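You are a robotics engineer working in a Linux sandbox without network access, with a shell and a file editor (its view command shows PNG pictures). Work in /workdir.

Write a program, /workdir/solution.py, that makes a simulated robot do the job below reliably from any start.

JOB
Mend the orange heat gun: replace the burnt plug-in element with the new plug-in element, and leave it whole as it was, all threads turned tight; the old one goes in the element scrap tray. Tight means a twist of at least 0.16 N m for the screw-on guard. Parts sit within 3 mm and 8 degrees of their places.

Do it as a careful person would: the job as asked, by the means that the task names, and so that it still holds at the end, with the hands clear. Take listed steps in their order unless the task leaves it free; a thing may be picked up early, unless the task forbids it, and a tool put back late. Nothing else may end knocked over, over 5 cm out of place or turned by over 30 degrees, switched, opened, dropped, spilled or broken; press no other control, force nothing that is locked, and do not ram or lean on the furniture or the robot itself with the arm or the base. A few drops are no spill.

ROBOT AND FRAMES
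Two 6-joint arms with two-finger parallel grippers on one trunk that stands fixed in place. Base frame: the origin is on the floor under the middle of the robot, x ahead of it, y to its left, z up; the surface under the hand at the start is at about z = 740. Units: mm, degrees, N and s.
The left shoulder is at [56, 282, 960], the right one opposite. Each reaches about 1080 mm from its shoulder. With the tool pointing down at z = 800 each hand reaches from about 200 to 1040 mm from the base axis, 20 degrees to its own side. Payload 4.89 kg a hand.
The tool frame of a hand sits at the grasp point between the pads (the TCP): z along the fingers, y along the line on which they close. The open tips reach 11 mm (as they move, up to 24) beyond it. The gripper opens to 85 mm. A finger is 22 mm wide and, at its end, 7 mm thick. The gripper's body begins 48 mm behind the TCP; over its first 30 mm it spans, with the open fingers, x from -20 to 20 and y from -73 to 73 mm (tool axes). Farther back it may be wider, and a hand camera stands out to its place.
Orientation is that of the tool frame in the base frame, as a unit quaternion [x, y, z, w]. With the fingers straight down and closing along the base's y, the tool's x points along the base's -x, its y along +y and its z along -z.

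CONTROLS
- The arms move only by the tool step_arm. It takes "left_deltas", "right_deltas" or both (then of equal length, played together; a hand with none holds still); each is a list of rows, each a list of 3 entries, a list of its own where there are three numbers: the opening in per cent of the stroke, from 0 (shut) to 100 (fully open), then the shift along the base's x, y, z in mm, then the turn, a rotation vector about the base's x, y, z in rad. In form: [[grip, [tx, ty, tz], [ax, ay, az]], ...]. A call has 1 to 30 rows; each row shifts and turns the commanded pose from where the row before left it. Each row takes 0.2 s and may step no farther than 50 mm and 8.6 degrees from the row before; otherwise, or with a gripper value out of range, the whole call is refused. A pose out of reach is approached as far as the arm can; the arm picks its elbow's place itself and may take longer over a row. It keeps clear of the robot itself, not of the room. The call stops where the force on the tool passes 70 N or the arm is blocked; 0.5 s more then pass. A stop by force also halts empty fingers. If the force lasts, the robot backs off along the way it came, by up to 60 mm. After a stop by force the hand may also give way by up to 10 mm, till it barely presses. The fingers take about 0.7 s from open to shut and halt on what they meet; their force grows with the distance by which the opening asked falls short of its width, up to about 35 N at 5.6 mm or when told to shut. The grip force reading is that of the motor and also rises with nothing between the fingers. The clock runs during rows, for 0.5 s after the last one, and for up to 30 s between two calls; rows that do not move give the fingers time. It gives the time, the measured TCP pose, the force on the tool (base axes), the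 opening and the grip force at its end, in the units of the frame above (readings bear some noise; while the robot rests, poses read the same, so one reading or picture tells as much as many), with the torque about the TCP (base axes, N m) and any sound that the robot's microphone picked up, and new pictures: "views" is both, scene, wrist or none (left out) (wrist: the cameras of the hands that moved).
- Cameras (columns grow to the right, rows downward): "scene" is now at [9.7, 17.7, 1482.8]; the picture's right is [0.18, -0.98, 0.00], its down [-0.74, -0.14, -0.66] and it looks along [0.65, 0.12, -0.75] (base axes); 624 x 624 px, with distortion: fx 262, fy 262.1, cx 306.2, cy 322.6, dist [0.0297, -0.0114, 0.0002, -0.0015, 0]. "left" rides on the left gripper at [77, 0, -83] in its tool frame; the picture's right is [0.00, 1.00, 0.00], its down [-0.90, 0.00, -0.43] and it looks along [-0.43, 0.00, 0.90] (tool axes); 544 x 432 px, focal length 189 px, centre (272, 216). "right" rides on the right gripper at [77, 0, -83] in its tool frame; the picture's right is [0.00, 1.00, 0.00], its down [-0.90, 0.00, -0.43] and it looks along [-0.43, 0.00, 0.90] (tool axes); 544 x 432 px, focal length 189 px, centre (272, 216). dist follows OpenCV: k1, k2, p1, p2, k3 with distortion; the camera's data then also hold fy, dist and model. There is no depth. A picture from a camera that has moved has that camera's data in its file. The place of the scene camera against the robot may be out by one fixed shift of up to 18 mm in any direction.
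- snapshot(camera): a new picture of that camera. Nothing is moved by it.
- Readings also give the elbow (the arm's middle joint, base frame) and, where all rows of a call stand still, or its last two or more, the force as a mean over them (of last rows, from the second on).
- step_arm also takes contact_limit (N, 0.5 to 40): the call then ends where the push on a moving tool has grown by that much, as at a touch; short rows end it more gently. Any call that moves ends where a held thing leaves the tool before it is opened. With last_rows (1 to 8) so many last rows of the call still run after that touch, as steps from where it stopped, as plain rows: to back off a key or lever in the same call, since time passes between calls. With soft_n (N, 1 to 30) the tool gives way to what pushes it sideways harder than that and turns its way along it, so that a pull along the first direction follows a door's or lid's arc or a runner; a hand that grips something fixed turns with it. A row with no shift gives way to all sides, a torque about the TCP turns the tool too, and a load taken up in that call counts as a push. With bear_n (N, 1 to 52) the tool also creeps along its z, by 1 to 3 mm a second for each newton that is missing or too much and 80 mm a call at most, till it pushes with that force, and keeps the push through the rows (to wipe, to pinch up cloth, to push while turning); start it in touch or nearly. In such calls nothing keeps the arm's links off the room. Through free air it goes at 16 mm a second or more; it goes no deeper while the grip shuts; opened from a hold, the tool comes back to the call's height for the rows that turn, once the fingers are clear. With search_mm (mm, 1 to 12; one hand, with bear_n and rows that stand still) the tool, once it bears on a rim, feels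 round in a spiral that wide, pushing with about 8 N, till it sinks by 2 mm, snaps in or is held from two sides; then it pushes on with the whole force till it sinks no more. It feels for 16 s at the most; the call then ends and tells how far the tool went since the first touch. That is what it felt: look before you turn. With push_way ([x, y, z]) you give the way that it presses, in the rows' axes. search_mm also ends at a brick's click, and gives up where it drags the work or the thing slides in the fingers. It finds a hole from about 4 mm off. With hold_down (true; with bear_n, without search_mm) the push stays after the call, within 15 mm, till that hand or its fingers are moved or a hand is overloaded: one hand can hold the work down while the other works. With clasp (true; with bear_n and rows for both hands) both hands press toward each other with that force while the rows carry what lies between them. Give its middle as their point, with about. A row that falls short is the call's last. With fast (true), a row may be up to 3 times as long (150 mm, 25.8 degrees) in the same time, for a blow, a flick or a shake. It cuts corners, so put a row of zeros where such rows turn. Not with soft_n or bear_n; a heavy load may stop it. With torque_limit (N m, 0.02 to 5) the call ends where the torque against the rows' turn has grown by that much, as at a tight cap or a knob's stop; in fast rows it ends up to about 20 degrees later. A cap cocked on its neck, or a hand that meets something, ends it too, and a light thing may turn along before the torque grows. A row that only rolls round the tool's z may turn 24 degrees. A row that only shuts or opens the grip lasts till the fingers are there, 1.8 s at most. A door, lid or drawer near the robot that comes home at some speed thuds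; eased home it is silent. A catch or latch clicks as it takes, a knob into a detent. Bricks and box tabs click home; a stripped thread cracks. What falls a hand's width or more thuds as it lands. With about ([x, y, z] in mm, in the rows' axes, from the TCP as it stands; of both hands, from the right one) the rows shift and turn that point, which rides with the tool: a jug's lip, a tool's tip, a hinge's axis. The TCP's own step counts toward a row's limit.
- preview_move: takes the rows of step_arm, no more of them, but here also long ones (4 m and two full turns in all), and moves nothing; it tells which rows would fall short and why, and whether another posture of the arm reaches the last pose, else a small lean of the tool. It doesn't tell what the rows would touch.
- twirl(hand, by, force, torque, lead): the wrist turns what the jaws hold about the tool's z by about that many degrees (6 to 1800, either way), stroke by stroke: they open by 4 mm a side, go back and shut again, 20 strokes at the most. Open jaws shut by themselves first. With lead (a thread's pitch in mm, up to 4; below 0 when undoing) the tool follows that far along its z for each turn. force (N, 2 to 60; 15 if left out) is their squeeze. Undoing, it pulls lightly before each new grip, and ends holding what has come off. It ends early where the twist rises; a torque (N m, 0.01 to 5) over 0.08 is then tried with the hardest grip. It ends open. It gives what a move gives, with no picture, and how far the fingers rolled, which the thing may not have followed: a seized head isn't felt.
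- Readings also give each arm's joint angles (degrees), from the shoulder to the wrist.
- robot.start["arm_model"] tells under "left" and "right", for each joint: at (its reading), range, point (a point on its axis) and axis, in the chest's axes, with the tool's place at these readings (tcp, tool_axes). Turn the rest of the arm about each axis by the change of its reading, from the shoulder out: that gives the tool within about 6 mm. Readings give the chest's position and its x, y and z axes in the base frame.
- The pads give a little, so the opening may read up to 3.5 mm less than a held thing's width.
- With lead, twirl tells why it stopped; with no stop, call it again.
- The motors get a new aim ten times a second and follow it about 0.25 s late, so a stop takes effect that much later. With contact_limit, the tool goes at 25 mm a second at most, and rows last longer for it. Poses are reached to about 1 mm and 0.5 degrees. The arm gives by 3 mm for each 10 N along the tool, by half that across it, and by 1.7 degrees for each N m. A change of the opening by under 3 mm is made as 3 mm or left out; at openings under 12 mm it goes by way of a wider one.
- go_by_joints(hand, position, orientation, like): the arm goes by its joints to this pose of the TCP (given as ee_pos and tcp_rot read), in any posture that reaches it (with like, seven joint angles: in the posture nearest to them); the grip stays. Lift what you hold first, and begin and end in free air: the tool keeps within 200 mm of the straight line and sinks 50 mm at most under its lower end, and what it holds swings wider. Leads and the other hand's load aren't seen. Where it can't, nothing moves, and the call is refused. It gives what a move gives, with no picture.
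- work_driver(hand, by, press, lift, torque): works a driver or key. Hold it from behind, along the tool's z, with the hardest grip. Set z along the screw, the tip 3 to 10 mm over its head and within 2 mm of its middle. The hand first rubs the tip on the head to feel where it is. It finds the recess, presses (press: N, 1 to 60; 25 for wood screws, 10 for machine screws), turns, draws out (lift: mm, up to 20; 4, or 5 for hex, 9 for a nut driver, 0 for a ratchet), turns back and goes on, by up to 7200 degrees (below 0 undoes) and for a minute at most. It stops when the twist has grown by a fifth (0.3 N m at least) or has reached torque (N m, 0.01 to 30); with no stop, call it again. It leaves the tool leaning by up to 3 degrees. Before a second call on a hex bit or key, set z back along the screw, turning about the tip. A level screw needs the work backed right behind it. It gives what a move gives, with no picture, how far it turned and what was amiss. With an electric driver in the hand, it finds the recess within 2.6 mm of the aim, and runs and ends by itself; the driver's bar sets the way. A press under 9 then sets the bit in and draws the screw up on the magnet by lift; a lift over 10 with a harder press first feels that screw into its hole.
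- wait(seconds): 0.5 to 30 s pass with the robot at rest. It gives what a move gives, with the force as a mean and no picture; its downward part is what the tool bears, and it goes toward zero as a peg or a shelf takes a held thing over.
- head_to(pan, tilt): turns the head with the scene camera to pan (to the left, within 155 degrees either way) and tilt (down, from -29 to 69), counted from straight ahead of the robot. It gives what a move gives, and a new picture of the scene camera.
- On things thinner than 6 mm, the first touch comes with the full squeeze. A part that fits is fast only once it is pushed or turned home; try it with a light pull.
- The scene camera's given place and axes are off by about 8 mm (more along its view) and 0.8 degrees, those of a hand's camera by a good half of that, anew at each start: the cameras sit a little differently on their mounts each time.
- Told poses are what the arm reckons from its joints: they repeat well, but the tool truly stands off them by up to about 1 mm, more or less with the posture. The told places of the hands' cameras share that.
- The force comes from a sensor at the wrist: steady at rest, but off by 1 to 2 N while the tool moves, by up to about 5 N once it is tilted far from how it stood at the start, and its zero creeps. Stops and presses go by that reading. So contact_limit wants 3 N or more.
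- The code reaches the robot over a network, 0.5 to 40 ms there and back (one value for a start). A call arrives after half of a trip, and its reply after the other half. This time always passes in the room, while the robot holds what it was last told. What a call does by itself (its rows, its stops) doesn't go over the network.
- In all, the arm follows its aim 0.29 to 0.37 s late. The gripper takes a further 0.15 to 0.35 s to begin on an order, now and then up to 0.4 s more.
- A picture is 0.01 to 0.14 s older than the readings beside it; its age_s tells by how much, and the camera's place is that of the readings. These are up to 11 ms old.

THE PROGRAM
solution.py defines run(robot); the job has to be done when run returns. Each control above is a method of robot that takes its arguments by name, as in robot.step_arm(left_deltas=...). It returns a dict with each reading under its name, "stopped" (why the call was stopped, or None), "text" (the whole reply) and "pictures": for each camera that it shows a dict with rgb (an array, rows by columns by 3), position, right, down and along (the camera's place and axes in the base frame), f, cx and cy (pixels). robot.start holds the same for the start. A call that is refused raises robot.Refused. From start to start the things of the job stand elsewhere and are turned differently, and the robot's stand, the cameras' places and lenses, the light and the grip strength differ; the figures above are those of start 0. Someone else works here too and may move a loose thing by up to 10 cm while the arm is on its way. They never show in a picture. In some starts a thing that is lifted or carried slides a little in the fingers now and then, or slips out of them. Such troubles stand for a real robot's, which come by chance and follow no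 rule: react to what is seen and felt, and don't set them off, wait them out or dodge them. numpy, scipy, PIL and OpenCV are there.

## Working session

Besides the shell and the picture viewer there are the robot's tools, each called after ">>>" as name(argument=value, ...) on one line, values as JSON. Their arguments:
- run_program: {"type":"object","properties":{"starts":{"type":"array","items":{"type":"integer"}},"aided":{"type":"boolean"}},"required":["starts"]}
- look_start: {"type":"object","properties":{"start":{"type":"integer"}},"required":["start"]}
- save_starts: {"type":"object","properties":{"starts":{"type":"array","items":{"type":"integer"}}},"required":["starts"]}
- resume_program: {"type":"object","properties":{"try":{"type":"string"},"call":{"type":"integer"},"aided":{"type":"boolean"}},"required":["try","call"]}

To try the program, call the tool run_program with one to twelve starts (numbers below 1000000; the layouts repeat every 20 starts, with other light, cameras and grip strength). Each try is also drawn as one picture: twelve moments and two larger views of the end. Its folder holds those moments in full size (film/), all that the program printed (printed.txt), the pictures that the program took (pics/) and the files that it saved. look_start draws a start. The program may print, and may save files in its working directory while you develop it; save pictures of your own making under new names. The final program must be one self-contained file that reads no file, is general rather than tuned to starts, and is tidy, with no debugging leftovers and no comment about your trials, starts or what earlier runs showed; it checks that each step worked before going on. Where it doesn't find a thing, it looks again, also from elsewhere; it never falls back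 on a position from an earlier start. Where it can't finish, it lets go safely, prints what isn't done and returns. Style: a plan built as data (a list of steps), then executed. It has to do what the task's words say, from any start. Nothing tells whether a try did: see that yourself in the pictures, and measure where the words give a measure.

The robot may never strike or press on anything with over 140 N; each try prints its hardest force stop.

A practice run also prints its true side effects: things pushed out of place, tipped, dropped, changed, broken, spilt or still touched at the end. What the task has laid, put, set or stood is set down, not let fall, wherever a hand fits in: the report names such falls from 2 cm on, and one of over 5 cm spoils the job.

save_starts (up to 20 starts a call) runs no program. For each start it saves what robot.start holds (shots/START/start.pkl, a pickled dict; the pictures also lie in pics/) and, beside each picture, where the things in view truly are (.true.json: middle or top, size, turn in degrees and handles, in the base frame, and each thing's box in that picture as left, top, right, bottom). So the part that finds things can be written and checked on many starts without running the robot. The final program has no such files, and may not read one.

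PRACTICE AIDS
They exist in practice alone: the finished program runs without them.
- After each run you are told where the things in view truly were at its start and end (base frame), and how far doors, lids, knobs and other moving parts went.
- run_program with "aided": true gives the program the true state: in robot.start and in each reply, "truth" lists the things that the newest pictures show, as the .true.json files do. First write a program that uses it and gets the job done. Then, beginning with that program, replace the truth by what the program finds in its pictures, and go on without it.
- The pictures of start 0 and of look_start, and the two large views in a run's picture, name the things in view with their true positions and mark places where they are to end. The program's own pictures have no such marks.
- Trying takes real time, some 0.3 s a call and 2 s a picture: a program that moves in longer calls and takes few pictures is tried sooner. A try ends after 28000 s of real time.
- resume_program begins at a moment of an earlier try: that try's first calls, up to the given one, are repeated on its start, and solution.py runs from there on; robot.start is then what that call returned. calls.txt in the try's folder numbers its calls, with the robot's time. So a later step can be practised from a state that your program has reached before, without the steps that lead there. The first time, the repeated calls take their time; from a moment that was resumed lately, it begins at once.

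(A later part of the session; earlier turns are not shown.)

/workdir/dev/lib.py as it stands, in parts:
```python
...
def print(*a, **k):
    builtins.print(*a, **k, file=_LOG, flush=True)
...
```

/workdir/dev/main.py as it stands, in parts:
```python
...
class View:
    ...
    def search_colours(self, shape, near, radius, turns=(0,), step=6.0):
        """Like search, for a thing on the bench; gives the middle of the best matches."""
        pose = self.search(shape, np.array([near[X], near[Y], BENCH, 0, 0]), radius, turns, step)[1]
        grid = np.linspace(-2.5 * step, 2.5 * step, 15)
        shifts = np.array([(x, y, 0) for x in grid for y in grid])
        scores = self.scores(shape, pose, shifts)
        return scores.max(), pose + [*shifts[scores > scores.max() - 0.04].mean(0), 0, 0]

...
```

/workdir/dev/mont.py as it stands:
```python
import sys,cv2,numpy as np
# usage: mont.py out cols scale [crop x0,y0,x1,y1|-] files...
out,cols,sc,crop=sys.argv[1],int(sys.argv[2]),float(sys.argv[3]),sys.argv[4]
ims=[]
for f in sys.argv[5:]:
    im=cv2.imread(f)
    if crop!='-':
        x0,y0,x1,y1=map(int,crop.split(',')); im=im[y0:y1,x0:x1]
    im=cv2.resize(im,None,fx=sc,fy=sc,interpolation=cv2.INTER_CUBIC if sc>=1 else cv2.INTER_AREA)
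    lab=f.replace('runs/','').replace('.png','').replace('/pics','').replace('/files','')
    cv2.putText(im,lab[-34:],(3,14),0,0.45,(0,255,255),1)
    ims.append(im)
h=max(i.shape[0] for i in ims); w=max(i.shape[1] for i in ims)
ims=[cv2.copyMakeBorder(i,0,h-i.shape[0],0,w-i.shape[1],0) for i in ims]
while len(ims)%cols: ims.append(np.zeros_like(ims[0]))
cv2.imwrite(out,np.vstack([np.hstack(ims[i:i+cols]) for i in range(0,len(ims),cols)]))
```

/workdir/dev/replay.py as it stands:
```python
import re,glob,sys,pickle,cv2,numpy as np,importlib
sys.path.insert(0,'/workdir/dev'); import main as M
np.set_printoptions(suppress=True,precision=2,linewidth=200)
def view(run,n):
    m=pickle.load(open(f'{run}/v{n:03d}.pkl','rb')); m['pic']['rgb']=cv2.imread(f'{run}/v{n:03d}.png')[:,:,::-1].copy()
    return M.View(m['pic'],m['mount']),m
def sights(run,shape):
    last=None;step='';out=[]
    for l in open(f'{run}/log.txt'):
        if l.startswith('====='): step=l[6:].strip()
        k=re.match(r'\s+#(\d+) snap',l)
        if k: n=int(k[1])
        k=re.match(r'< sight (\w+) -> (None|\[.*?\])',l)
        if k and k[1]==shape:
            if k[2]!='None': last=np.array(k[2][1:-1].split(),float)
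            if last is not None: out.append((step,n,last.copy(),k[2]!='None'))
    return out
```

View /workdir/pics/f2.png

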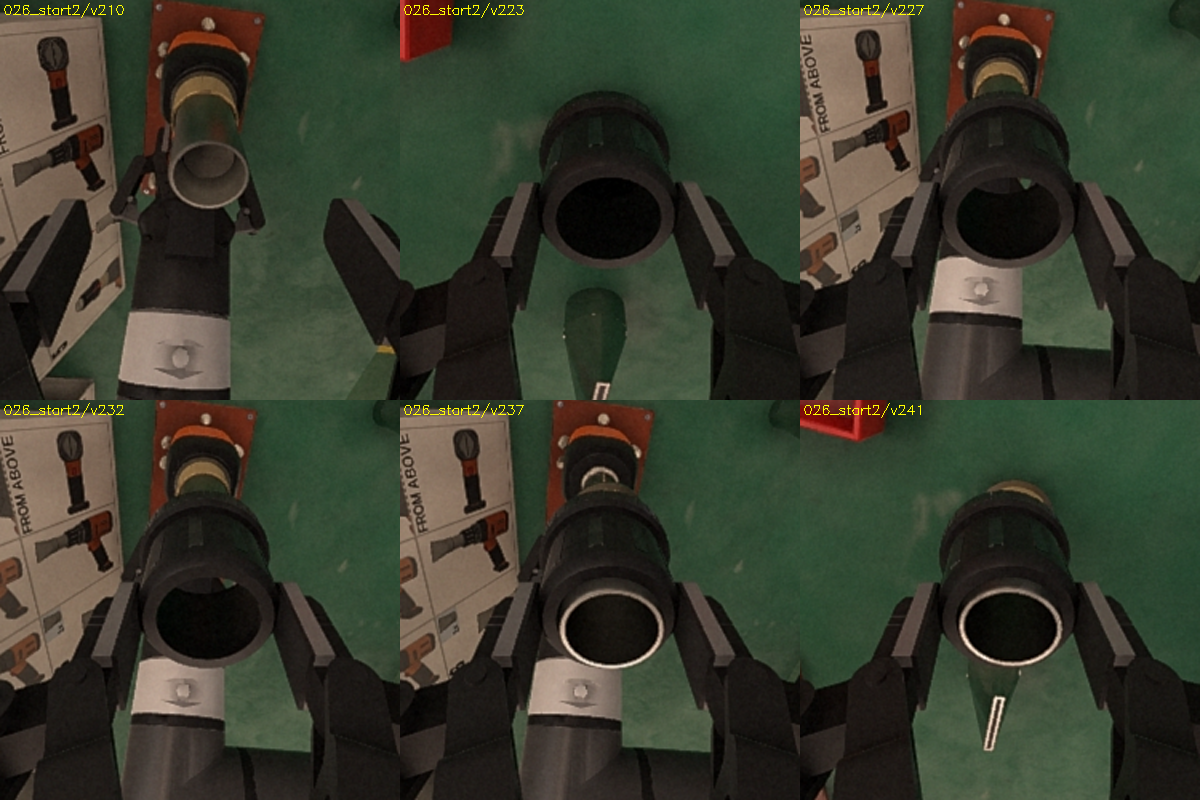

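```bash
cd /workdir; for s in 4 5 11 13 14; do echo "--- $s"; awk '/===== screw the guard/,/===== push the nozzle/' runs/026_start$s/log.txt | grep -E "measure_on_gun|fit_in_hand|step_\*|lower_onto" | cut -c1-230 | head -14; done
```

```text
--- 4
< measure_on_gun rim -> [597.64 68.58 981.78 -82.5 0. ] 
  #222 [398] r step_* p=[412.3 69.3 804.5] h=-82.5 z=[-0.1 -0.2] j7=-56.0 f=[0.7 -0.1 0.4] w=76.3 e=[-0.3 -0.4 0.1][-0.2 0.1 0.0] 
< fit_in_hand view -> [411.29 69.68 796.17 -82.46 0.21] T[guard [412, 70, 768] top 795 yaw 0 tilt 0] expected [412.06 69.62 796.36 -82.46 -0.08] bias [0. 0. 0. 0. 0.] support 0.98
> lower_onto guard [597.64 68.58 928.36 -82.5 0. ]
< fit_in_hand view -> [ 596.46 68.19 1055.64 -82.46 -0.08] T[guard [598, 68, 1027] top 1054 yaw 0 tilt 0] expected [ 597.86 67.92 1055.46 -82.46 -0.08] bias [-0.76 0.06 -0.19 0. 0.29] support 0.77
  #231 [411] r step_* p=[598.2 68.9 981.2] h=-82.5 z=[0.0 -0.2] j7=-65.8 f=[-0.3 -0.3 2.0] w=51.6 ## stopped in row 3 (right hand): TOUCH
< fit_in_hand view -> [ 597.57 61.86 1059.65 -82.46 3.17] T[guard [598, 68, 1026] top 1053 yaw -1 tilt 0] expected [ 597.47 68.01 1054.36 -82.46 -0.16] bias [-0.76 0.06 -0.19 0. 0.29] support 0.34
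< lower_onto guard -> False T[guard [598, 68, 1026] top 1053 yaw -1 tilt 0]
< fit_in_hand view -> [411.27 82.27 832.37 -82.46 -1.91] T[guard [414, 69, 813] top 841 yaw -1 tilt 1] expected [413.5 68.89 841.16 -82.46 0.39] bias [-0.76 0.06 -0.19 0. 0.29] support 0.75
  #238 [419] r step_* p=[413.6 68.9 842.3] h=-82.5 z=[0.1 0.4] j7=-56.3 f=[0.7 -0.6 0.8] w=51.3 ## stopped in row 1 (right hand): TOUCH
--- 5
< measure_on_gun rim -> [598.42 219.42 980.59 -82.66 0. ] 
  #224 [414] r step_* p=[338.1 -46.3 803.0] h=-82.8 z=[-0.1 0.1] j7=-60.6 f=[-0.7 -0.7 0.6] w=76.3 e=[-0.3 -0.9 -0.2][0.1 0.1 -0.1] 
< fit_in_hand view -> [337.19 -46.11 795.88 -82.71 0.81] T[guard [338, -46, 768] top 795 yaw -2 tilt 0] expected [338.21 -45.43 795.2 -82.71 -0.01] bias [0. 0. 0. 0. 0.] support 1.00
> lower_onto guard [598.42 219.42 927.2 -82.66 0. ]
< fit_in_hand view -> [ 597.16 219.51 1055.59 -82.71 0.71] T[guard [598, 220, 1027] top 1055 yaw -2 tilt 0] expected [ 598.11 219.97 1055.1 -82.71 -0.01] bias [-1.02 -0.68 0.68 0. 0.82] support 0.83
  #234 [431] r step_* p=[598.8 220.1 941.3] h=-82.7 z=[0.2 0.1] j7=-56.6 f=[0.3 0.7 0.7] w=51.1 ## stopped in row 4 (right hand): TOUCH
< lower_onto guard -> True T[guard [599, 220, 906] top 933 yaw -2 tilt 0]
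--- 11
< measure_on_gun rim -> [599.78 120.83 980.57 -82.45 0. ] 
  #221 [398] r step_* p=[449.6 126.3 803.8] h=-82.1 z=[-0.1 -0.2] j7=-54.8 f=[0.1 0.0 0.2] w=76.4 e=[-0.1 -0.5 0.1][-0.2 0.1 0.3] 
< fit_in_hand view -> [449.63 126.65 795.53 -82.13 0.46] T[guard [450, 125, 768] top 795 yaw 0 tilt 0] expected [449.72 126.76 795.66 -82.13 -0.08] bias [0. 0. 0. 0. 0.] support 1.00
> lower_onto guard [599.78 120.83 927.66 -82.45 0. ]
< fit_in_hand view -> [ 600. 121.55 1054.52 -82.71 1.41] T[guard [601, 119, 1027] top 1055 yaw -1 tilt 1] expected [ 599.9 120.91 1055.56 -82.71 0.22] bias [-0.09 -0.11 -0.13 0. 0.53] support 0.77
  #230 [412] r step_* p=[599.9 121.3 942.0] h=-82.7 z=[0.4 0.3] j7=-62.4 f=[-0.1 -0.1 1.4] w=51.1 ## stopped in row 4 (right hand): TOUCH
< lower_onto guard -> True T[guard [600, 120, 906] top 933 yaw -1 tilt 0]
--- 13
< measure_on_gun rim -> [596.73 220.27 981.22 -82.45 0. ] 
  #237 [427] r step_* p=[393.2 156.9 803.2] h=-82.1 z=[-0.0 0.3] j7=-49.6 f=[-0.9 -0.4 0.8] w=76.2 e=[0.3 0.3 -0.1][0.3 0.0 0.3] 
< fit_in_hand view -> [391.49 156.11 795.8 -82.13 0.18] T[guard [394, 156, 768] top 795 yaw -2 tilt 0] expected [393.24 156.63 795.34 -82.13 0.32] bias [0. 0. 0. 0. 0.] support 1.00
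> lower_onto guard [596.73 220.27 927.34 -82.45 0. ]
< fit_in_hand view -> [ 594.75 220.4 1054.79 -82.62 1.26] T[guard [597, 220, 1027] top 1055 yaw -3 tilt 0] expected [ 596.41 220.59 1055.24 -82.62 0.1 ] bias [-1.75 -0.52 0.46 0. -0.14] support 0.84
  #246 [442] r step_* p=[597.5 220.7 941.8] h=-82.6 z=[-0.0 0.2] j7=-56.6 f=[1.5 -0.6 -2.8] w=51.1 ## stopped in row 4 (right hand): TOUCH
< lower_onto guard -> True T[guard [598, 220, 906] top 933 yaw -3 tilt 0]
--- 14
< measure_on_gun rim -> [601.7 69.2 980.03 -82.11 0. ] 
  #222 [418] r step_* p=[450.7 93.8 802.6] h=-82.0 z=[-0.1 0.2] j7=-57.3 f=[-0.3 -0.6 0.4] w=76.4 e=[0.1 -0.2 -0.1][0.2 0.1 0.1] 
< fit_in_hand view -> [451.33 93.57 795.17 -81.97 1.1 ] T[guard [451, 95, 768] top 795 yaw -10 tilt 0] expected [450.87 94.02 794.73 -81.97 -0.08] bias [0. 0. 0. 0. 0.] support 1.00
> lower_onto guard [601.7 69.2 926.73 -82.11 0. ]
< fit_in_hand view -> [ 602.27 69.22 1052.36 -81.97 1.77] T[guard [602, 70, 1025] top 1052 yaw -10 tilt 0] expected [ 601.87 69.52 1052.23 -81.97 -0.08] bias [ 0.46 -0.46 0.45 0. 1.18] support 0.77
  #232 [434] r step_* p=[601.3 69.0 940.7] h=-82.0 z=[-0.2 -0.1] j7=-66.5 f=[0.2 1.1 -4.4] w=51.7 ## stopped in row 4 (right hand): TOUCH
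< lower_onto guard -> True T[guard [601, 70, 906] top 933 yaw -10 tilt 0]
```

```bash
cd /workdir; python3 - <<'E'
import re,glob,numpy as np
np.set_printoptions(suppress=True,precision=2,linewidth=200)
for run in sorted(glob.glob('runs/02[46]_*')):
    L=open(run+'/log.txt').read().split('\n')
    out=[];sg=[];two=[]
    for i,l in enumerate(L):
        m=re.match(r'< sight (\w+) -> \[(.*?)\]',l)
        if m: sg.append(np.array(m[2].split(),float))
        m=re.match(r'< measure_on_gun (\w+) -> \[(.*?)\]',l)
        if m: d=(sg[-2]-sg[-1])[:2]/2; two.append(f'{m[1][:3]}({d[0]:+.1f},{d[1]:+.1f})')
        m=re.match(r'< fit_in_hand view -> \[(.*?)\] T\[(\w+).*expected \[(.*?)\] bias \[(.*?)\] support (\S+)',l)
        if m:
            s,e,b=[np.array(m[k].split(),float) for k in (1,3,4)]
            first=not b.any()
            d=s-e
            out.append(('\n   ' +m[2][:6].ljust(7)+ (f'pre({sg[-1][0]-e[0]:+.1f})') if first else '')+f' ({d[0]:+.1f},{d[1]:+.1f},{d[2]:+.1f}|{m[5]})')
    print(run,' '.join(two),''.join(out))
E
```

```text
runs/024_start1 slo(+0.0,+0.5) slo(-0.0,+0.4) rim(-0.1,+0.3) rim(-0.0,+0.4) cap(+0.0,+0.2) soc(+0.2,-0.4) soc(-0.1,-0.4) cap(-0.1,+0.3) cap(-0.1,+0.1) rim(-0.1,+0.4) rim(-0.0,+0.4) rim(-0.1,+0.4) slo(-0.1,+0.8) slo(+0.0,+0.8) 
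   nozzle pre(-0.3) (-1.5,-0.1,+0.0|0.83) (-1.4,-0.9,+0.0|0.78)
   guard  pre(+159.1) (-1.5,+0.9,+0.6|0.73)
   tube   pre(-0.2) (-1.5,+0.8,-0.6|0.95) (-1.5,+0.4,-0.5|0.92)
   burnt  pre(-0.2) (-1.4,+0.1,+0.0|0.61) (-1.1,-0.2,+0.0|0.32)
   new    pre(-0.4) (-1.0,+0.2,+0.0|0.70) (-1.2,-1.4,+0.0|0.64) (-0.4,-1.0,+0.0|0.61)
   new    pre(+0.2) (-1.2,+0.2,+0.0|0.64) (-1.0,+0.6,+0.0|0.70)
   tube   pre(-0.4) (-1.3,+0.3,-0.1|0.93) (-1.2,+0.7,-0.1|0.90)
   guard  pre(-0.1) (-1.3,-0.3,+0.1|1.00) (-0.9,+0.3,-2.6|0.81)
   nozzle pre(-0.4) (-1.0,-0.2,+0.0|0.81) (-1.0,-0.3,+0.0|0.79)
runs/024_start16 slo(-0.1,+0.4) slo(+0.0,+0.4) rim(+0.1,+0.3) rim(+0.0,+0.3) cap(-0.1,+0.2) soc(+0.3,-0.5) cap(+0.1,+0.1) cap(+0.2,+0.3) rim(+0.1,+0.2) rim(-0.1,+0.4) rim(-0.0,+0.3) slo(-0.3,+0.7) slo(-0.0,+0.8) 
   nozzle pre(-0.2) (-0.0,-0.4,+0.0|0.82) (+0.4,-1.4,+0.0|0.92)
   guard  pre(+254.0) (-0.1,+0.3,+1.6|0.95)
   tube   pre(-0.1) (-0.2,+0.5,-0.4|1.00) (-0.1,+0.8,-0.7|0.98)
   burnt  pre(+0.3) (+0.1,-0.2,+0.0|0.45) (+0.1,-0.3,+0.0|0.34)
   new    pre(+0.2) (-0.0,-0.2,+0.0|0.59) (-0.2,+0.0,+0.0|0.57)
   tube   pre(-0.8) (-0.1,+0.9,-0.4|0.98) (-0.1,+0.2,-0.5|1.00)
   guard  pre(+0.5) (-0.2,+0.0,+0.1|0.98) (+0.0,+0.0,+0.2|0.83)
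   nozzle pre(-0.4) (-0.2,+0.3,+0.0|0.96) (-0.0,+0.1,+0.0|1.00)
runs/024_start2 slo(-0.2,+0.4) slo(-0.0,+0.4) rim(-0.1,+0.2) rim(+0.2,+0.2) 
   nozzle pre(+0.2) (+1.2,+0.6,+0.0|0.69) (+1.2,+0.6,+0.0|0.76)
   guard  pre(+231.5) (+1.1,+1.2,+1.1|0.86)
   tube   pre(-0.2) (+1.0,+0.9,-0.3|1.00) (+1.3,-0.8,-1.4|0.48)
runs/024_start5 slo(-0.0,+0.2) slo(+0.0,+0.3) 
   nozzle pre(+0.3) (-1.3,+0.7,+0.0|0.67) (-1.2,+0.7,+0.0|0.78)
runs/026_start11 slo(-0.0,+0.2) rim(+0.1,+0.2) soc(+0.1,-0.5) cap(-0.1,-0.1) cap(+0.0,-0.1) rim(+0.0,+0.2) rim(+0.1,-0.0) rim(-0.0,+0.1) slo(-0.1,+0.2) slo(-0.1,+0.2) 
   nozzle pre(-0.3) (+0.3,+0.3,+0.0|0.65) (+0.4,+1.1,+0.0|0.75)
   guard  pre(+150.1) (-0.0,+0.6,+0.8|0.88)
   tube   pre(+0.5) (+0.0,+1.0,-0.7|1.00) (+0.3,+1.2,-0.7|1.00)
   burnt  pre(+0.2) (+0.5,+0.6,+0.0|0.59) (+0.6,+0.7,+0.0|0.39)
   new    pre(+0.3) (+0.6,-0.0,+0.0|0.61) (+0.2,+0.2,+0.0|0.73)
   tube   pre(+0.4) (+0.0,+0.4,-0.8|1.00) (+0.1,+0.3,-0.7|0.88)
   guard  pre(+0.0) (-0.1,-0.1,-0.1|1.00) (+0.1,+0.6,-1.0|0.77)
   nozzle pre(-0.1) (+0.5,+0.4,+0.0|0.81) (+0.3,-0.1,+0.0|0.81)
runs/026_start13 slo(-0.2,+0.4) rim(-0.1,+0.2) soc(+0.1,-0.4) cap(-0.2,+0.2) cap(-0.2,+0.0) rim(-0.2,+0.3) rim(-0.3,+0.5) rim(-0.1,+0.4) rim(-0.2,+0.3) rim(-0.1,+0.4) slo(-0.1,+0.2) slo(-0.2,+0.4) 
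   nozzle pre(-0.4) (-1.8,-2.5,+0.0|0.68) (-1.8,-2.3,+0.0|0.72)
   guard  pre(+138.5) (-1.5,+0.0,+1.5|0.77)
   tube   pre(-0.3) (-1.8,-0.3,-0.2|1.00) (-1.5,-0.4,-0.3|0.98)
   burnt  pre(-0.4) (-2.0,+0.1,+0.0|0.52) (-2.0,+0.3,+0.0|0.43)
   new    pre(+0.1) (-1.4,+0.3,+0.0|0.70) (-1.7,+0.3,+0.0|0.68)
   tube   pre(+0.1) (-1.8,+0.1,-0.1|1.00) (-1.5,+0.3,-1.8|1.00)
   guard  pre(-0.2) (-1.8,-0.5,+0.5|1.00) (-1.7,-0.2,-0.5|0.84)
   nozzle pre(+0.7) (-1.7,-2.3,+0.0|0.72) (-5.6,+2502.1,+0.0|0.00) (-5.4,+2196.7,+0.0|0.00)
   nozzle pre(+0.1) (-1.2,-2.5,+0.0|0.69) (-1.4,-3.8,+0.0|0.39) (-1.2,-0.8,+0.0|0.28) (-1.6,-3.5,+0.0|0.32)
   nozzle pre(+0.4) (-1.3,+0.5,+0.0|0.67) (-1.5,+0.6,+0.0|0.64)
runs/026_start14 slo(+0.3,+0.3) rim(+0.1,+0.0) soc(+0.1,-0.8) cap(+0.2,-0.2) cap(+0.3,+0.0) rim(+0.2,+0.1) rim(+0.3,+0.2) rim(+0.1,+0.3) slo(+0.1,+0.1) slo(+0.2,+0.3) 
   nozzle pre(+0.3) (+0.8,+0.4,+0.0|0.68) (+0.9,+0.4,+0.0|0.75)
   guard  pre(+150.1) (+0.4,+0.5,+0.9|0.86)
   tube   pre(-0.3) (+0.9,-0.2,+0.5|0.97) (+0.8,-0.2,+0.0|0.95)
   burnt  pre(+0.3) (+0.6,+0.5,+0.0|0.57) (+0.8,+0.2,+0.0|0.32)
   new    pre(+0.2) (+0.8,+0.0,+0.0|0.59) (+1.1,+0.8,+0.0|0.57)
   tube   pre(-0.1) (+0.8,-0.6,+0.1|1.00) (+0.7,-0.5,+0.4|0.95)
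   guard  pre(-0.1) (+0.5,-0.5,+0.4|1.00) (+0.4,-0.3,+0.1|0.77)
   nozzle pre(-0.1) (+1.2,+1.1,+0.0|0.72) (+0.9,+1.7,+0.0|0.74)
runs/026_start15 slo(-0.1,+0.2) 
   nozzle pre(-0.1) (+0.4,+0.5,+0.0|0.58)
runs/026_start17  
runs/026_start2 slo(+0.0,+0.3) rim(+0.0,+0.2) soc(+0.2,-0.6) cap(-0.1,+0.1) cap(+0.0,+0.1) rim(+0.1,+0.1) rim(-0.0,+0.1) 
   nozzle pre(-0.1) (+1.2,+0.9,+0.0|0.67) (+1.1,+1.2,+0.0|0.74)
   guard  pre(+211.4) (+1.0,+0.8,+0.7|0.88)
   tube   pre(+0.1) (+1.1,+0.8,-0.1|1.00) (+1.2,+0.9,-0.2|0.95)
   burnt  pre(+0.5) (+1.4,+0.9,+0.0|0.52) (+2.0,-1.3,+0.0|0.34)
   new    pre(-0.1) (+0.6,+0.6,+0.0|0.73) (+1.1,+0.7,+0.0|0.70)
   tube   pre(-0.1) (+1.0,+0.7,-0.5|0.98) (+1.2,+0.7,-0.6|1.00)
   guard  pre(+0.4) (+1.0,+0.6,+0.1|1.00) (+0.9,+0.4,-0.3|0.83) (+1.3,+0.6,-0.0|0.77) (+1.5,-0.1,-0.2|0.31) (+1.5,-3.2,+2.8|0.47)
runs/026_start4 slo(-0.1,+0.5) rim(-0.0,+0.3) soc(+0.1,-0.4) cap(+0.1,+0.1) cap(-0.2,+0.0) rim(-0.1,+0.2) rim(-0.1,+0.3) 
   nozzle pre(+0.4) (-1.0,-2.1,+0.0|0.51) (-1.3,-2.2,+0.0|0.67)
   guard  pre(+183.6) (-1.3,+0.4,+0.4|0.83)
   tube   pre(-0.2) (-1.4,+0.5,-0.6|0.90) (-1.5,+0.6,-0.8|1.00)
   burnt  pre(-0.4) (-1.3,+0.3,+0.0|0.61) (-1.3,-0.0,+0.0|0.36)
   new    pre(+0.3) (-1.4,+0.4,+0.0|0.68) (-1.6,+0.3,+0.0|0.70)
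   tube   pre(-0.7) (-1.3,+0.9,-0.9|0.95) (-1.5,+1.2,-1.1|0.83)
   guard  pre(+0.4) (-0.8,+0.1,-0.2|0.98) (-1.4,+0.3,+0.2|0.77) (+0.1,-6.2,+5.3|0.34) (-2.2,+13.4,-8.8|0.75)
runs/026_start5 slo(-0.1,+0.4) rim(+0.1,+0.2) soc(-0.0,-0.7) cap(-0.0,+0.0) cap(+0.1,+0.0) rim(+0.1,+0.5) rim(-0.0,+0.2) rim(-0.0,+0.2) slo(+0.2,+0.4) slo(-0.1,+0.2) 
   nozzle pre(-0.2) (-1.3,+0.4,+0.0|0.75) (-1.4,+0.7,+0.0|0.82)
   guard  pre(+259.2) (-0.9,+0.1,+1.5|0.88)
   tube   pre(+0.1) (-1.0,+0.0,+0.3|1.00) (-1.0,+0.1,+0.3|1.00)
   burnt  pre(-0.5) (-1.0,+0.5,+0.0|0.61) (-1.0,+0.3,+0.0|0.34)
   new    pre(-0.2) (-1.4,+0.4,+0.0|0.70) (-1.1,+0.3,+0.0|0.64)
   tube   pre(-0.6) (-1.2,-0.3,+0.4|1.00) (-1.0,-0.1,+0.6|1.00)
   guard  pre(+0.2) (-1.0,-0.7,+0.7|1.00) (-1.0,-0.5,+0.5|0.83)
   nozzle pre(-0.5) (-1.0,+1.1,+0.0|0.88) (-1.5,+2.0,+0.0|0.75)
```

```bash
cd /workdir; awk '/===== pull the nozzle/,0' runs/026_start15/log.txt | cut -c1-330 | head -40; cat runs/026_start15/printed.txt; echo; head -20 runs/026_start17/log.txt | cut -c1-250
```

```text
===== pull the nozzle off
  #41 [53] r step_ p=[650.4 71.0 1060.6] h=-82.5 z=[0.1 0.1] j7=-67.9 f=[-0.2 0.1 -0.1] w=85.2 e=[0.2 -0.0 0.0][0.1 -0.1 -0.0] 
  #42 snapshot
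< sight slot -> [ 650.19 71.33 1022.57 -82.45 0. ] support 0.85
> grasp nozzle [ 650.19 71.33 1022.57 -82.45 0. ] -82.45
  #43 [54] r step_ p=[649.5 70.8 1047.9] h=-82.5 z=[0.1 0.1] j7=-67.9 f=[0.1 -0.2 -0.2] w=65.1 e=[-0.7 -0.5 -0.7][0.1 -0.1 -0.0] 
  #44 [55] r step_ p=[650.5 71.0 1048.0] h=-82.5 z=[0.1 0.1] j7=-67.9 f=[-0.1 0.0 0.1] w=65.1 e=[0.3 -0.3 -0.6][0.1 -0.1 -0.0] 
  #45 snapshot
< sight slot -> [ 650.19 71.28 1022.57 -82.57 0. ] support 0.83
  #46 [58] r step_* p=[650.4 70.9 988.6] h=-82.5 z=[0.1 0.1] j7=-67.9 f=[-0.1 -0.1 0.3] w=65.1 e=[0.2 -0.4 0.0][0.1 -0.1 -0.0] 
  #47 [60] r step_ p=[650.4 70.9 988.7] h=-82.5 z=[0.1 0.1] j7=-67.9 f=[0.0 0.0 0.1] w=65.1 e=[0.2 -0.4 0.1][0.1 -0.1 -0.0] 
  #48 [62] r step_ p=[650.4 70.9 988.8] h=-82.5 z=[0.1 0.1] j7=-67.9 f=[0.0 0.0 0.2] w=40.3 e=[0.2 -0.3 0.2][0.1 -0.1 -0.0] 
  #49 snapshot
< fit_in_hand view -> [ 650.72 71.89 1022.57 -82.49 0.08] T[nozzle [651, 70, 991] top 1020 yaw -90 tilt 0] expected [ 650.29 71.34 1022.57 -82.62 0.08] bias [0. 0. 0. 0. 0.] support 0.58
< grasp nozzle -> True T[nozzle [651, 70, 991] top 1020 yaw -90 tilt 0]
  #50 [63] r wait p=[650.4 70.9 988.8] h=-82.5 z=[0.1 0.1] j7=-67.9 f=[0.2 -0.2 0.1] w=40.3 
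  #51 [64] l step_ p=[649.8 140.8 817.8] h=90.1 z=[0.2 -28.6] j7=-87.0 f=[-2.1 -0.3 7.5] w=49.3 
  #52 [65] r step_ p=[650.1 70.8 989.1] h=-82.5 z=[0.2 0.0] j7=-67.9 f=[-0.3 0.0 -4.4] w=40.3 e=[-0.1 -0.4 -2.0][-0.0 -0.1 -0.0] L=[649.9 140.8 817.7] [-2.4 -0.3 7.5] 
  #53 [66] r step_ p=[650.4 70.8 989.1] h=-82.5 z=[0.2 0.0] j7=-67.9 f=[1.8 0.1 -12.3] w=40.3 e=[0.2 -0.4 -4.5][-0.0 -0.1 -0.0] L=[650.4 140.8 817.6] [-4.4 0.5 14.0] 
  #54 [67] r step_ p=[650.7 71.3 989.8] h=-82.3 z=[0.2 0.0] j7=-68.0 f=[2.0 1.5 -17.9] w=40.3 e=[0.5 0.1 -6.3][-0.0 -0.1 0.2] L=[650.5 140.8 817.8] [-5.9 0.3 18.2] 
  #55 [68] r step_ p=[650.7 71.7 990.3] h=-82.3 z=[-0.0 0.2] j7=-68.0 f=[3.3 1.6 -22.0] w=40.3 e=[0.5 0.5 -8.3][0.1 0.0 0.2] L=[650.6 140.9 818.0] [-8.2 0.5 23.0] 
  #56 [69] r step_ p=[651.0 70.8 996.1] h=-82.5 z=[0.2 0.0] j7=-67.9 f=[0.9 -1.1 -9.2] w=40.3 e=[0.8 -0.4 -5.0][-0.0 -0.1 -0.0] L=[650.7 140.6 817.4] [-6.1 -0.2 23.8] 
  #57 [70] r step_ p=[649.6 71.2 1003.9] h=-82.5 z=[0.2 0.0] j7=-67.9 f=[1.7 -0.7 -0.3] w=40.3 e=[-0.6 -0.0 0.3][-0.0 -0.1 -0.0] L=[650.7 140.6 817.4] [-7.5 0.2 24.9] ## heard: pop
  #58 [71] r step_ p=[649.2 71.0 1006.4] h=-82.5 z=[0.2 0.2] j7=-67.9 f=[0.2 -0.3 -0.8] w=40.3 e=[-1.0 -0.2 0.3][0.2 -0.1 -0.0] L=[650.7 140.6 817.4] [-6.9 -0.2 25.1] 
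  #59 [72] r step_ p=[649.8 70.9 1009.0] h=-82.5 z=[0.1 0.1] j7=-67.9 f=[0.2 0.2 -0.9] w=40.3 e=[-0.4 -0.3 0.4][0.1 -0.1 -0.0] L=[650.7 140.6 817.4] [-7.1 0.4 25.8] 
  #60 [73] l step_ p=[650.2 141.2 817.5] h=90.3 z=[0.2 -28.8] j7=-86.9 f=[-0.7 -0.1 1.2] w=49.3 
===== put the nozzle down
< free_spot nozzle -> [420.19 21.01 800.57 -82.44 0. ] T[nozzle [650, 70, 1010] top 1039 yaw -90 tilt 0]
> set_down [420.19 21.01 800.57 -82.44 0. ]
  #61 [74] r step_ p=[650.3 71.1 1065.9] h=-82.5 z=[0.1 0.1] j7=-67.9 f=[0.2 -0.1 -0.5] w=29.4 ## stopped in row 3 (right hand): the held thing left the tool; the commanded pose is now the measured one
< free_spot nozzle -> [420.19 21.01 800.57 -82.44 0. ] T[nozzle [650, 70, 1003] top 1032 yaw -92 tilt 0]
> set_down [420.19 21.01 800.57 -82.44 0. ]
  #62 [77] r step_ p=[420.0 20.6 1065.5] h=-82.5 z=[0.1 0.1] j7=-60.5 f=[0.8 -0.2 0.2] w=0.0 e=[-0.3 0.1 -0.1][0.1 -0.1 -0.2] 
  #63 [79] r step_ p=[420.3 20.9 812.0] h=-82.5 z=[0.1 0.1] j7=-60.5 f=[0.0 -0.7 -0.1] w=0.0 e=[0.0 0.4 0.2][0.1 -0.1 -0.2] 
  #64 [81] r step_ p=[419.5 20.7 812.3] h=-82.1 z=[0.1 0.1] j7=-60.8 f=[0.2 -0.2 0.2] w=85.2 e=[-0.8 0.1 0.4][0.1 -0.1 0.2] 
  #65 [84] r step_ p=[419.5 20.5 1066.2] h=-82.1 z=[0.1 0.1] j7=-60.8 f=[-0.1 -0.2 -0.8] w=85.2 e=[-0.8 -0.1 0.6][0.1 -0.1 0.2] 
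  #66 [86] r step_ p=[500.4 -129.1 1125.8] h=-82.1 z=[0.1 0.1] j7=-79.2 f=[0.1 0.4 -0.3] w=85.2 e=[-0.0 -0.3 0.2][0.1 -0.1 0.3] 
  #67 [87] l step_ p=[650.3 141.3 817.6] h=90.1 z=[0.2 -28.6] j7=-87.0 f=[-1.2 -0.2 0.6] w=71.9 
  #68 [89] l step_ p=[649.9 216.7 947.4] h=90.1 z=[0.2 -28.6] j7=-95.5 f=[-0.9 -0.1 -0.7] w=71.9 
FINAL T[nozzle [650, 70, 1003] top 1032 yaw -92 tilt 0] T[guard [651, 70, 899] top 927 yaw -90 tilt 0] T[tube [650, 70, 931] top 980 yaw -90 tilt 0]  T[new p [730, -100, 788] top 833 yaw -90 tilt 0]  T[body [651, 135, 815] top 882 yaw -90 tilt 0] lean 0
Could not put the nozzle down: the part slipped out of the fingers.
While letting go: the nozzle is no longer in the hand
Not done: put the nozzle down; unscrew the guard; put the guard down; lift the tube and its sleeve off; put the tube down; pull the burnt element out; put the burnt element in the scrap tray; plug the new element in; put the tube and its sleeve back; screw the guard on tight; push the nozzle on; let go of the gun; check the gun; take the hands away.

===== find the gun
< search_colours gun -> (0.94 [658. 74.2 740. 0. 0. ])
< search_colours gun -> (0.77 [643.14 76.57 740. 0. 0. ])
< search_colours gun -> (0.72 [626.78 75.74 740. -15. 0. ])
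===== find the new element
  #1 [4] l step_ p=[577.7 375.1 1150.6] h=90.2 z=[-0.1 0.1] j7=-99.8 f=[-0.7 -0.1 -0.1] w=72.3 
  #2 [6] r step_ p=[608.2 -56.1 1119.8] h=180.0 z=[0.0 0.0] j7=21.9 f=[-0.3 0.4 -0.2] w=85.3 e=[0.2 -0.3 -0.2][0.0 0.0 0.0] 
  #3 snapshot
< search_colours spare -> (0.82 [759.86 295.35 740. 0. 0. ])
===== calibrate the hand camera
  #4 [9] r step_ p=[697.7 153.6 1050.6] h=-126.1 z=[0.4 0.1] j7=-20.8 f=[-0.3 0.0 0.1] w=85.3 e=[-62.2 -141.7 47.6][0.2 -0.3 -36.1] ## right hand out of reach, approached as far as the arm can: row 8 (row 8: joint 3 at its end (1 is at the shoulder);
  #5 [10] r step_ p=[698.5 155.3 1049.6] h=-125.7 z=[0.4 0.5] j7=-21.3 f=[-0.4 -0.2 0.0] w=85.3 e=[-61.4 -140.0 46.6][0.6 -0.2 -35.7] ## right hand out of reach, approached as far as the arm can: row 1 (row 1: joint 3 at its end (1 is at the shoulder
  #6 [11] r step_ p=[698.3 155.2 1049.0] h=-125.7 z=[0.3 0.4] j7=-21.3 f=[0.2 0.3 0.2] w=85.3 e=[-0.2 -0.1 -0.6][-0.1 0.1 0.0] 
  #7 [11] r step_ p=[697.1 154.3 1054.9] h=-125.7 z=[0.4 0.5] j7=-21.3 f=[-0.4 0.3 0.1] w=85.3 e=[-1.4 -1.0 -8.1][0.0 -0.0 -0.0] ## right hand out of reach, approached as far as the arm can: row 1 (row 1: joint 3 at its end (1 is at the shoulder); sh
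  #8 [12] r step_ p=[696.5 153.9 1059.0] h=-125.7 z=[0.6 0.6] j7=-21.3 f=[-0.3 0.2 -0.3] w=85.3 e=[-2.0 -1.4 -4.0][0.1 -0.2 -0.0] ## right hand out of reach, approached as far as the arm can: row 1 (row 1: joint 3 at its end (1 is at the shoulder); s
FINAL T[nozzle [650, 70, 991] top 1020 yaw -90 tilt 0] T[guard [650, 70, 899] top 927 yaw -90 tilt 0] T[tube [650, 70, 931] top 980 yaw -90 tilt 0]  T[new p [730, -100, 788] top 833 yaw -90 tilt 0]  T[body [650, 135, 815] top 882 yaw -90 tilt 0] lean
```

```bash
cd /workdir; awk '/===== push the nozzle/,0' runs/026_start13/log.txt | cut -c1-250 | sed -n 8,75p
```

```text
< sight rim -> [596.79 219.11 980.34 -82.45 0. ] support 1.00
  #265 [554] r step_ p=[596.6 220.1 1018.2] h=-82.5 z=[-0.0 0.2] j7=-56.8 f=[-1.6 0.1 0.0] w=85.1 e=[-0.1 -0.1 -0.2][0.2 0.0 -0.0] 
< measure_on_gun rim -> [596.68 219.53 981.04 -82.45 0. ] 
> pick_up nozzle
< grip_heading nozzle -> -83.31 T[nozzle [399, 94, 769] top 798 yaw -91 tilt 0]
  #266 [555] r step_ p=[596.2 220.4 1062.7] h=-82.5 z=[-0.0 0.2] j7=-56.9 f=[-0.9 -1.1 -0.4] w=65.1 e=[-0.5 0.2 -0.6][0.2 0.0 -0.0] 
  #267 [557] r step_ p=[395.9 94.0 1063.0] h=-82.9 z=[0.1 0.1] j7=-52.7 f=[-1.3 -0.4 0.6] w=65.1 e=[-0.7 -0.2 -0.3][0.1 -0.1 0.4] 
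  #268 [560] r step_ p=[396.4 94.7 836.3] h=-83.4 z=[0.2 0.2] j7=-52.5 f=[-1.1 -1.1 0.5] w=65.1 e=[-0.2 0.5 -0.0][0.2 -0.2 -0.0] 
  #269 snapshot
< sight slot -> [396.9 94.25 798.34 -83.21 0. ] support 1.00
< locate nozzle -> [396.9 94.25 798.34 -83.21 0. ] T[nozzle [399, 94, 769] top 798 yaw -91 tilt 0]
< grip_heading nozzle -> -83.21 T[nozzle [399, 94, 769] top 798 yaw -91 tilt 0]
> grasp nozzle [396.9 94.25 798.34 -83.21 0. ] -83.21
  #270 [561] r step_ p=[396.7 93.7 824.4] h=-83.4 z=[0.2 0.2] j7=-52.6 f=[-2.2 -0.1 0.5] w=65.1 e=[-0.2 -0.5 0.1][0.2 -0.2 -0.1] 
  #271 snapshot
< sight slot -> [396.74 94.34 798.34 -83.27 0. ] support 1.00
  #272 [564] r step_* p=[397.1 94.0 764.7] h=-83.4 z=[0.1 0.1] j7=-52.5 f=[-2.4 0.2 1.5] w=65.1 e=[0.2 -0.2 0.4][0.1 -0.1 -0.1] 
  #273 [565] r step_ p=[397.1 94.1 764.9] h=-83.4 z=[0.2 0.2] j7=-52.5 f=[-2.4 0.1 1.5] w=65.1 e=[0.2 -0.1 0.6][0.2 -0.2 -0.1] 
  #274 [567] r step_ p=[396.2 94.0 764.9] h=-83.4 z=[0.2 0.2] j7=-52.5 f=[-2.4 -0.1 0.6] w=40.3 e=[-0.8 -0.2 0.4][0.1 -0.1 -0.1] 
  #275 snapshot
< fit_in_hand view -> [394.36 91.81 798.34 -83.46 0.15] T[nozzle [397, 94, 769] top 798 yaw -91 tilt 0] expected [396.08 94.15 798.34 -83.43 0.15] bias [0. 0. 0. 0. 0.] support 0.72
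< grasp nozzle -> True T[nozzle [397, 94, 769] top 798 yaw -91 tilt 0]
  #276 [568] r step_ p=[397.0 94.2 804.7] h=-83.4 z=[0.2 0.2] j7=-52.5 f=[-1.9 0.6 0.2] w=40.3 e=[0.0 -0.0 -0.2][0.1 -0.1 -0.1] 
< pick_up nozzle -> None T[nozzle [397, 94, 809] top 838 yaw -91 tilt 0]
> lower_onto nozzle [ 596.68 219.53 1020.34 -82.45 0. ]
  #277 [571] r step_ p=[396.6 93.9 1063.0] h=-83.4 z=[0.2 0.2] j7=-52.5 f=[-0.9 1.0 -0.8] w=40.3 e=[-0.4 -0.3 -0.3][0.1 -0.1 -0.1] 
  #278 [573] r step_ p=[596.3 219.6 1063.4] h=-82.1 z=[-0.1 -0.2] j7=-56.9 f=[-1.8 1.0 -0.8] w=40.3 e=[-0.4 0.3 0.1][-0.2 0.1 0.2] 
  #279 [574] r step_ p=[596.5 219.8 1022.7] h=-82.3 z=[0.1 -0.1] j7=-56.9 f=[-2.0 -0.2 0.6] w=40.3 e=[-0.2 0.5 -0.2][-0.1 -0.1 0.1] 
  #280 snapshot
< fit_in_hand view -> [ 590.77 2722.22 1056.14 -83.63 -0.09] T[nozzle [597, 220, 1029] top 1059 yaw -92 tilt 1] expected [ 596.42 220.1 1056.14 -82.37 -0.09] bias [-1.72 -2.34 0. -0.03 0. ] support 0.00
< check_hold -> False T[nozzle [597, 220, 1029] top 1059 yaw -92 tilt 1] expected [ 596.42 220.1 1056.14 -82.37 -0.09] bias [-1.72 -2.34 0. -0.03 0. ]
< lower_onto nozzle -> False T[nozzle [597, 220, 1029] top 1059 yaw -92 tilt 1]
< free_spot nozzle -> [407.99 79.49 798.34 -82.45 0. ] T[nozzle [597, 220, 1029] top 1059 yaw -92 tilt 1]
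> set_down [407.99 79.49 798.34 -82.45 0. ]
  #281 [576] r step_ p=[595.9 219.9 1063.0] h=-82.3 z=[-0.1 -0.1] j7=-56.9 f=[-2.1 0.5 -1.1] w=40.3 e=[-0.8 0.5 -0.3][-0.1 0.1 0.1] 
  #282 [578] r step_ p=[407.9 79.7 1063.3] h=-82.3 z=[0.1 -0.1] j7=-55.3 f=[-1.3 0.1 -0.3] w=40.3 e=[-0.1 0.5 -0.0][-0.1 -0.1 0.1] 
  #283 [580] r step_ p=[408.0 79.5 809.4] h=-82.3 z=[0.1 -0.1] j7=-55.3 f=[-1.4 0.4 0.6] w=40.3 e=[-0.0 0.3 -0.5][-0.1 -0.1 0.1] 
  #284 snapshot
< fit_in_hand view -> [ 402.49 2276.48 842.84 -84.11 -0.09] T[nozzle [408, 80, 816] top 846 yaw -92 tilt 1] expected [407.92 79.8 842.84 -82.37 -0.09] bias [-1.72 -2.34 0. -0.03 0. ] support 0.00
< check_hold -> False T[nozzle [408, 80, 816] top 846 yaw -92 tilt 1] expected [407.92 79.8 842.84 -82.37 -0.09] bias [-1.72 -2.34 0. -0.03 0. ]
  #285 [583] r step_* p=[407.7 79.6 762.6] h=-82.3 z=[-0.1 -0.1] j7=-55.3 f=[-1.5 -0.2 0.5] w=40.3 ## stopped in row 2 (right hand): TOUCH
  #286 [585] r step_ p=[407.7 79.6 762.6] h=-82.3 z=[0.1 -0.1] j7=-55.3 f=[-1.8 0.1 0.3] w=63.3 e=[0.0 0.0 0.0][0.0 -0.2 0.0] 
  #287 [586] r step_ p=[407.6 79.6 834.6] h=-82.3 z=[0.1 -0.1] j7=-55.3 f=[-2.1 -0.2 -0.1] w=63.3 e=[-0.1 0.0 0.0][0.0 -0.2 0.0] 
  #288 snapshot
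< sight slot -> [406.21 79.75 798.34 -84.98 0. ] support 1.00
< set_down [407.99 79.49 798.34 -82.45 0. ] -> None
  #289 [588] r step_ p=[407.6 79.1 1064.1] h=-82.3 z=[0.1 -0.1] j7=-55.3 f=[-1.9 0.3 0.3] w=85.1 e=[-0.1 -0.5 0.8][0.0 -0.1 0.0] 
  #290 [591] r step_ p=[597.6 219.3 1063.5] h=-82.3 z=[-0.1 0.2] j7=-57.0 f=[-1.7 -0.2 0.0] w=85.1 e=[0.9 -0.2 0.2][0.2 0.1 0.2] 
  #291 [592] r step_ p=[597.1 219.8 1018.9] h=-82.3 z=[-0.1 0.2] j7=-57.0 f=[-1.2 -0.1 0.0] w=85.1 e=[0.4 0.3 0.6][0.2 0.1 0.2] 
  #292 snapshot
< sight rim -> [596.87 220.31 980.34 -82.45 0. ] support 1.00
  #293 [594] r step_ p=[596.7 219.7 1018.8] h=97.5 z=[-0.1 0.1] j7=123.2 f=[-1.1 -0.4 0.3] w=85.1 e=[-0.1 0.1 0.3][0.0 0.1 -0.0] 
  #294 snapshot
< sight rim -> [597.29 219.68 980.34 -82.45 0. ] support 0.98
  #295 [597] r step_ p=[596.9 219.9 1018.8] h=-82.5 z=[-0.2 -0.0] j7=-56.8 f=[-1.5 0.4 0.3] w=85.1 e=[0.1 0.3 0.3][-0.1 0.1 -0.0] 
< measure_on_gun rim -> [597.05 220.01 980.88 -82.45 0. ] 
> pick_up nozzle
< grip_heading nozzle -> -84.98 T[nozzle [408, 80, 769] top 798 yaw -93 tilt 0]
  #296 [598] r step_ p=[596.5 219.0 1063.3] h=-82.5 z=[-0.2 -0.0] j7=-56.8 f=[-2.4 -1.3 -0.6] w=65.1 e=[-0.3 -0.6 -0.0][-0.1 0.1 -0.0] 
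  #297 [600] r step_ p=[406.3 79.3 1063.5] h=-85.1 z=[0.1 0.1] j7=-52.4 f=[-1.5 -0.3 -0.6] w=65.1 e=[0.1 -0.5 0.2][0.1 -0.1 -0.1] 
  #298 [603] r step_ p=[406.4 80.0 836.3] h=-85.1 z=[0.1 0.1] j7=-52.4 f=[-1.9 -0.2 1.0] w=65.1 e=[0.2 0.2 -0.0][0.1 -0.1 -0.1] 
  #299 snapshot
< sight slot -> [406.15 79.85 798.34 -84.98 0. ] support 1.00
< locate nozzle -> [406.15 79.85 798.34 -84.98 0. ] T[nozzle [408, 80, 769] top 798 yaw -93 tilt 0]
< grip_heading nozzle -> -84.98 T[nozzle [408, 80, 769] top 798 yaw -93 tilt 0]
> grasp nozzle [406.15 79.85 798.34 -84.98 0. ] -84.98
  #300 [604] r step_ p=[406.5 80.0 825.0] h=-85.1 z=[0.1 0.1] j7=-52.4 f=[-1.7 0.4 1.4] w=65.1 e=[0.4 0.2 0.7][0.1 -0.1 -0.1] 
  #301 snapshot
```

```bash
cd /workdir; grep -n -B1 "fit_in_hand.*T\[nozzle" runs/026_start13/log.txt | grep snapshot; python3 dev/mont.py pics/f13.png 3 1.0 70,60,470,432 runs/026_start13/v{275,280,284}.png runs/026_start15/v049.png $(ls runs/026_start13/v3*.png | sed -n '3,4p')
```

```text
80-  #54 snapshot
101-  #70 snapshot
424-  #275 snapshot
433-  #280 snapshot
442-  #284 snapshot
477-  #305 snapshot
486-  #310 snapshot
493-  #315 snapshot
502-  #319 snapshot
539-  #342 snapshot
548-  #347 snapshot
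```

View /workdir/pics/f13.png

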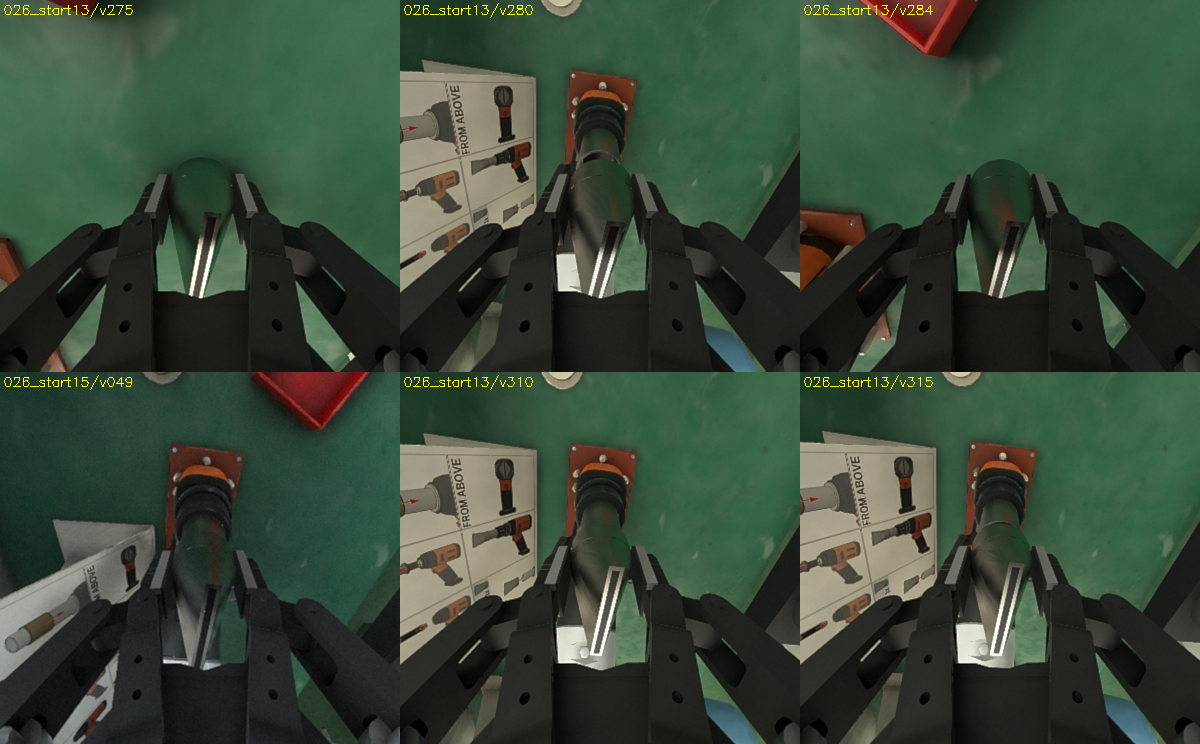

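```bash
cd /workdir; cat > dev/t3.py <<'E'
from replay import *
for run in sorted(glob.glob('/workdir/runs/02[46]_*')):
    v,m=view(run,3)
    T={o['name']:o for o in m['truth'] if 'centre' in o}
    e=[o for k,o in T.items() if 'new p' in k][0]['centre']; g=T['wide nozzle']['centre']
    s,p=v.search_colours(M.SPARE,e,20,step=4)
    s2,p2=v.search_colours(M.SPARE,g,420,step=4)
    print(run[-11:],e,'%.2f'%s,p[:2],'| %.2f'%s2,p2[:2])
E
cd dev; python3 t3.py; cd ..; python3 dev/mont.py pics/f17.png 2 1.3 - runs/026_start17/v003.png runs/026_start2/v003.png
```

```text
/024_start1 [680.0, -50.0, 788.0] 1.00 [681.04 -44.44] | 1.00 [680.16 -45.11]
024_start16 [780.0, 0.0, 788.0] 1.00 [776.42   0.14] | 1.00 [776.21   0.15]
/024_start2 [680.0, -50.0, 788.0] 0.85 [672.95 -42.67] | 0.85 [672.29 -43.43]
/024_start5 [680.0, 50.0, 788.0] 1.00 [673.79  47.06] | 1.00 [673.94  47.1 ]
026_start11 [680.0, -50.0, 788.0] 1.00 [675.27 -46.1 ] | 1.00 [675.42 -45.74]
026_start13 [680.0, 50.0, 788.0] 1.00 [670.32  48.56] | 1.00 [670.17  48.05]
026_start14 [680.0, -100.0, 788.0] 1.00 [673.43 -99.64] | 1.00 [675.19 -99.33]
026_start15 [730.0, -100.0, 788.0] 1.00 [725.82 -94.57] | 1.00 [725.8  -94.41]
026_start17 [730.0, -100.0, 788.0] 0.71 [741.52 -95.05] | 0.82 [760.57 295.14]
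/026_start2 [680.0, -50.0, 788.0] 0.82 [671.64 -48.21] | 0.81 [671.07 -46.79]
/026_start4 [680.0, -100.0, 788.0] 1.00 [ 670.9  -101.95] | 1.00 [ 671.16 -101.94]
/026_start5 [680.0, 50.0, 788.0] 1.00 [673.79  47.06] | 1.00 [673.94  47.1 ]
```

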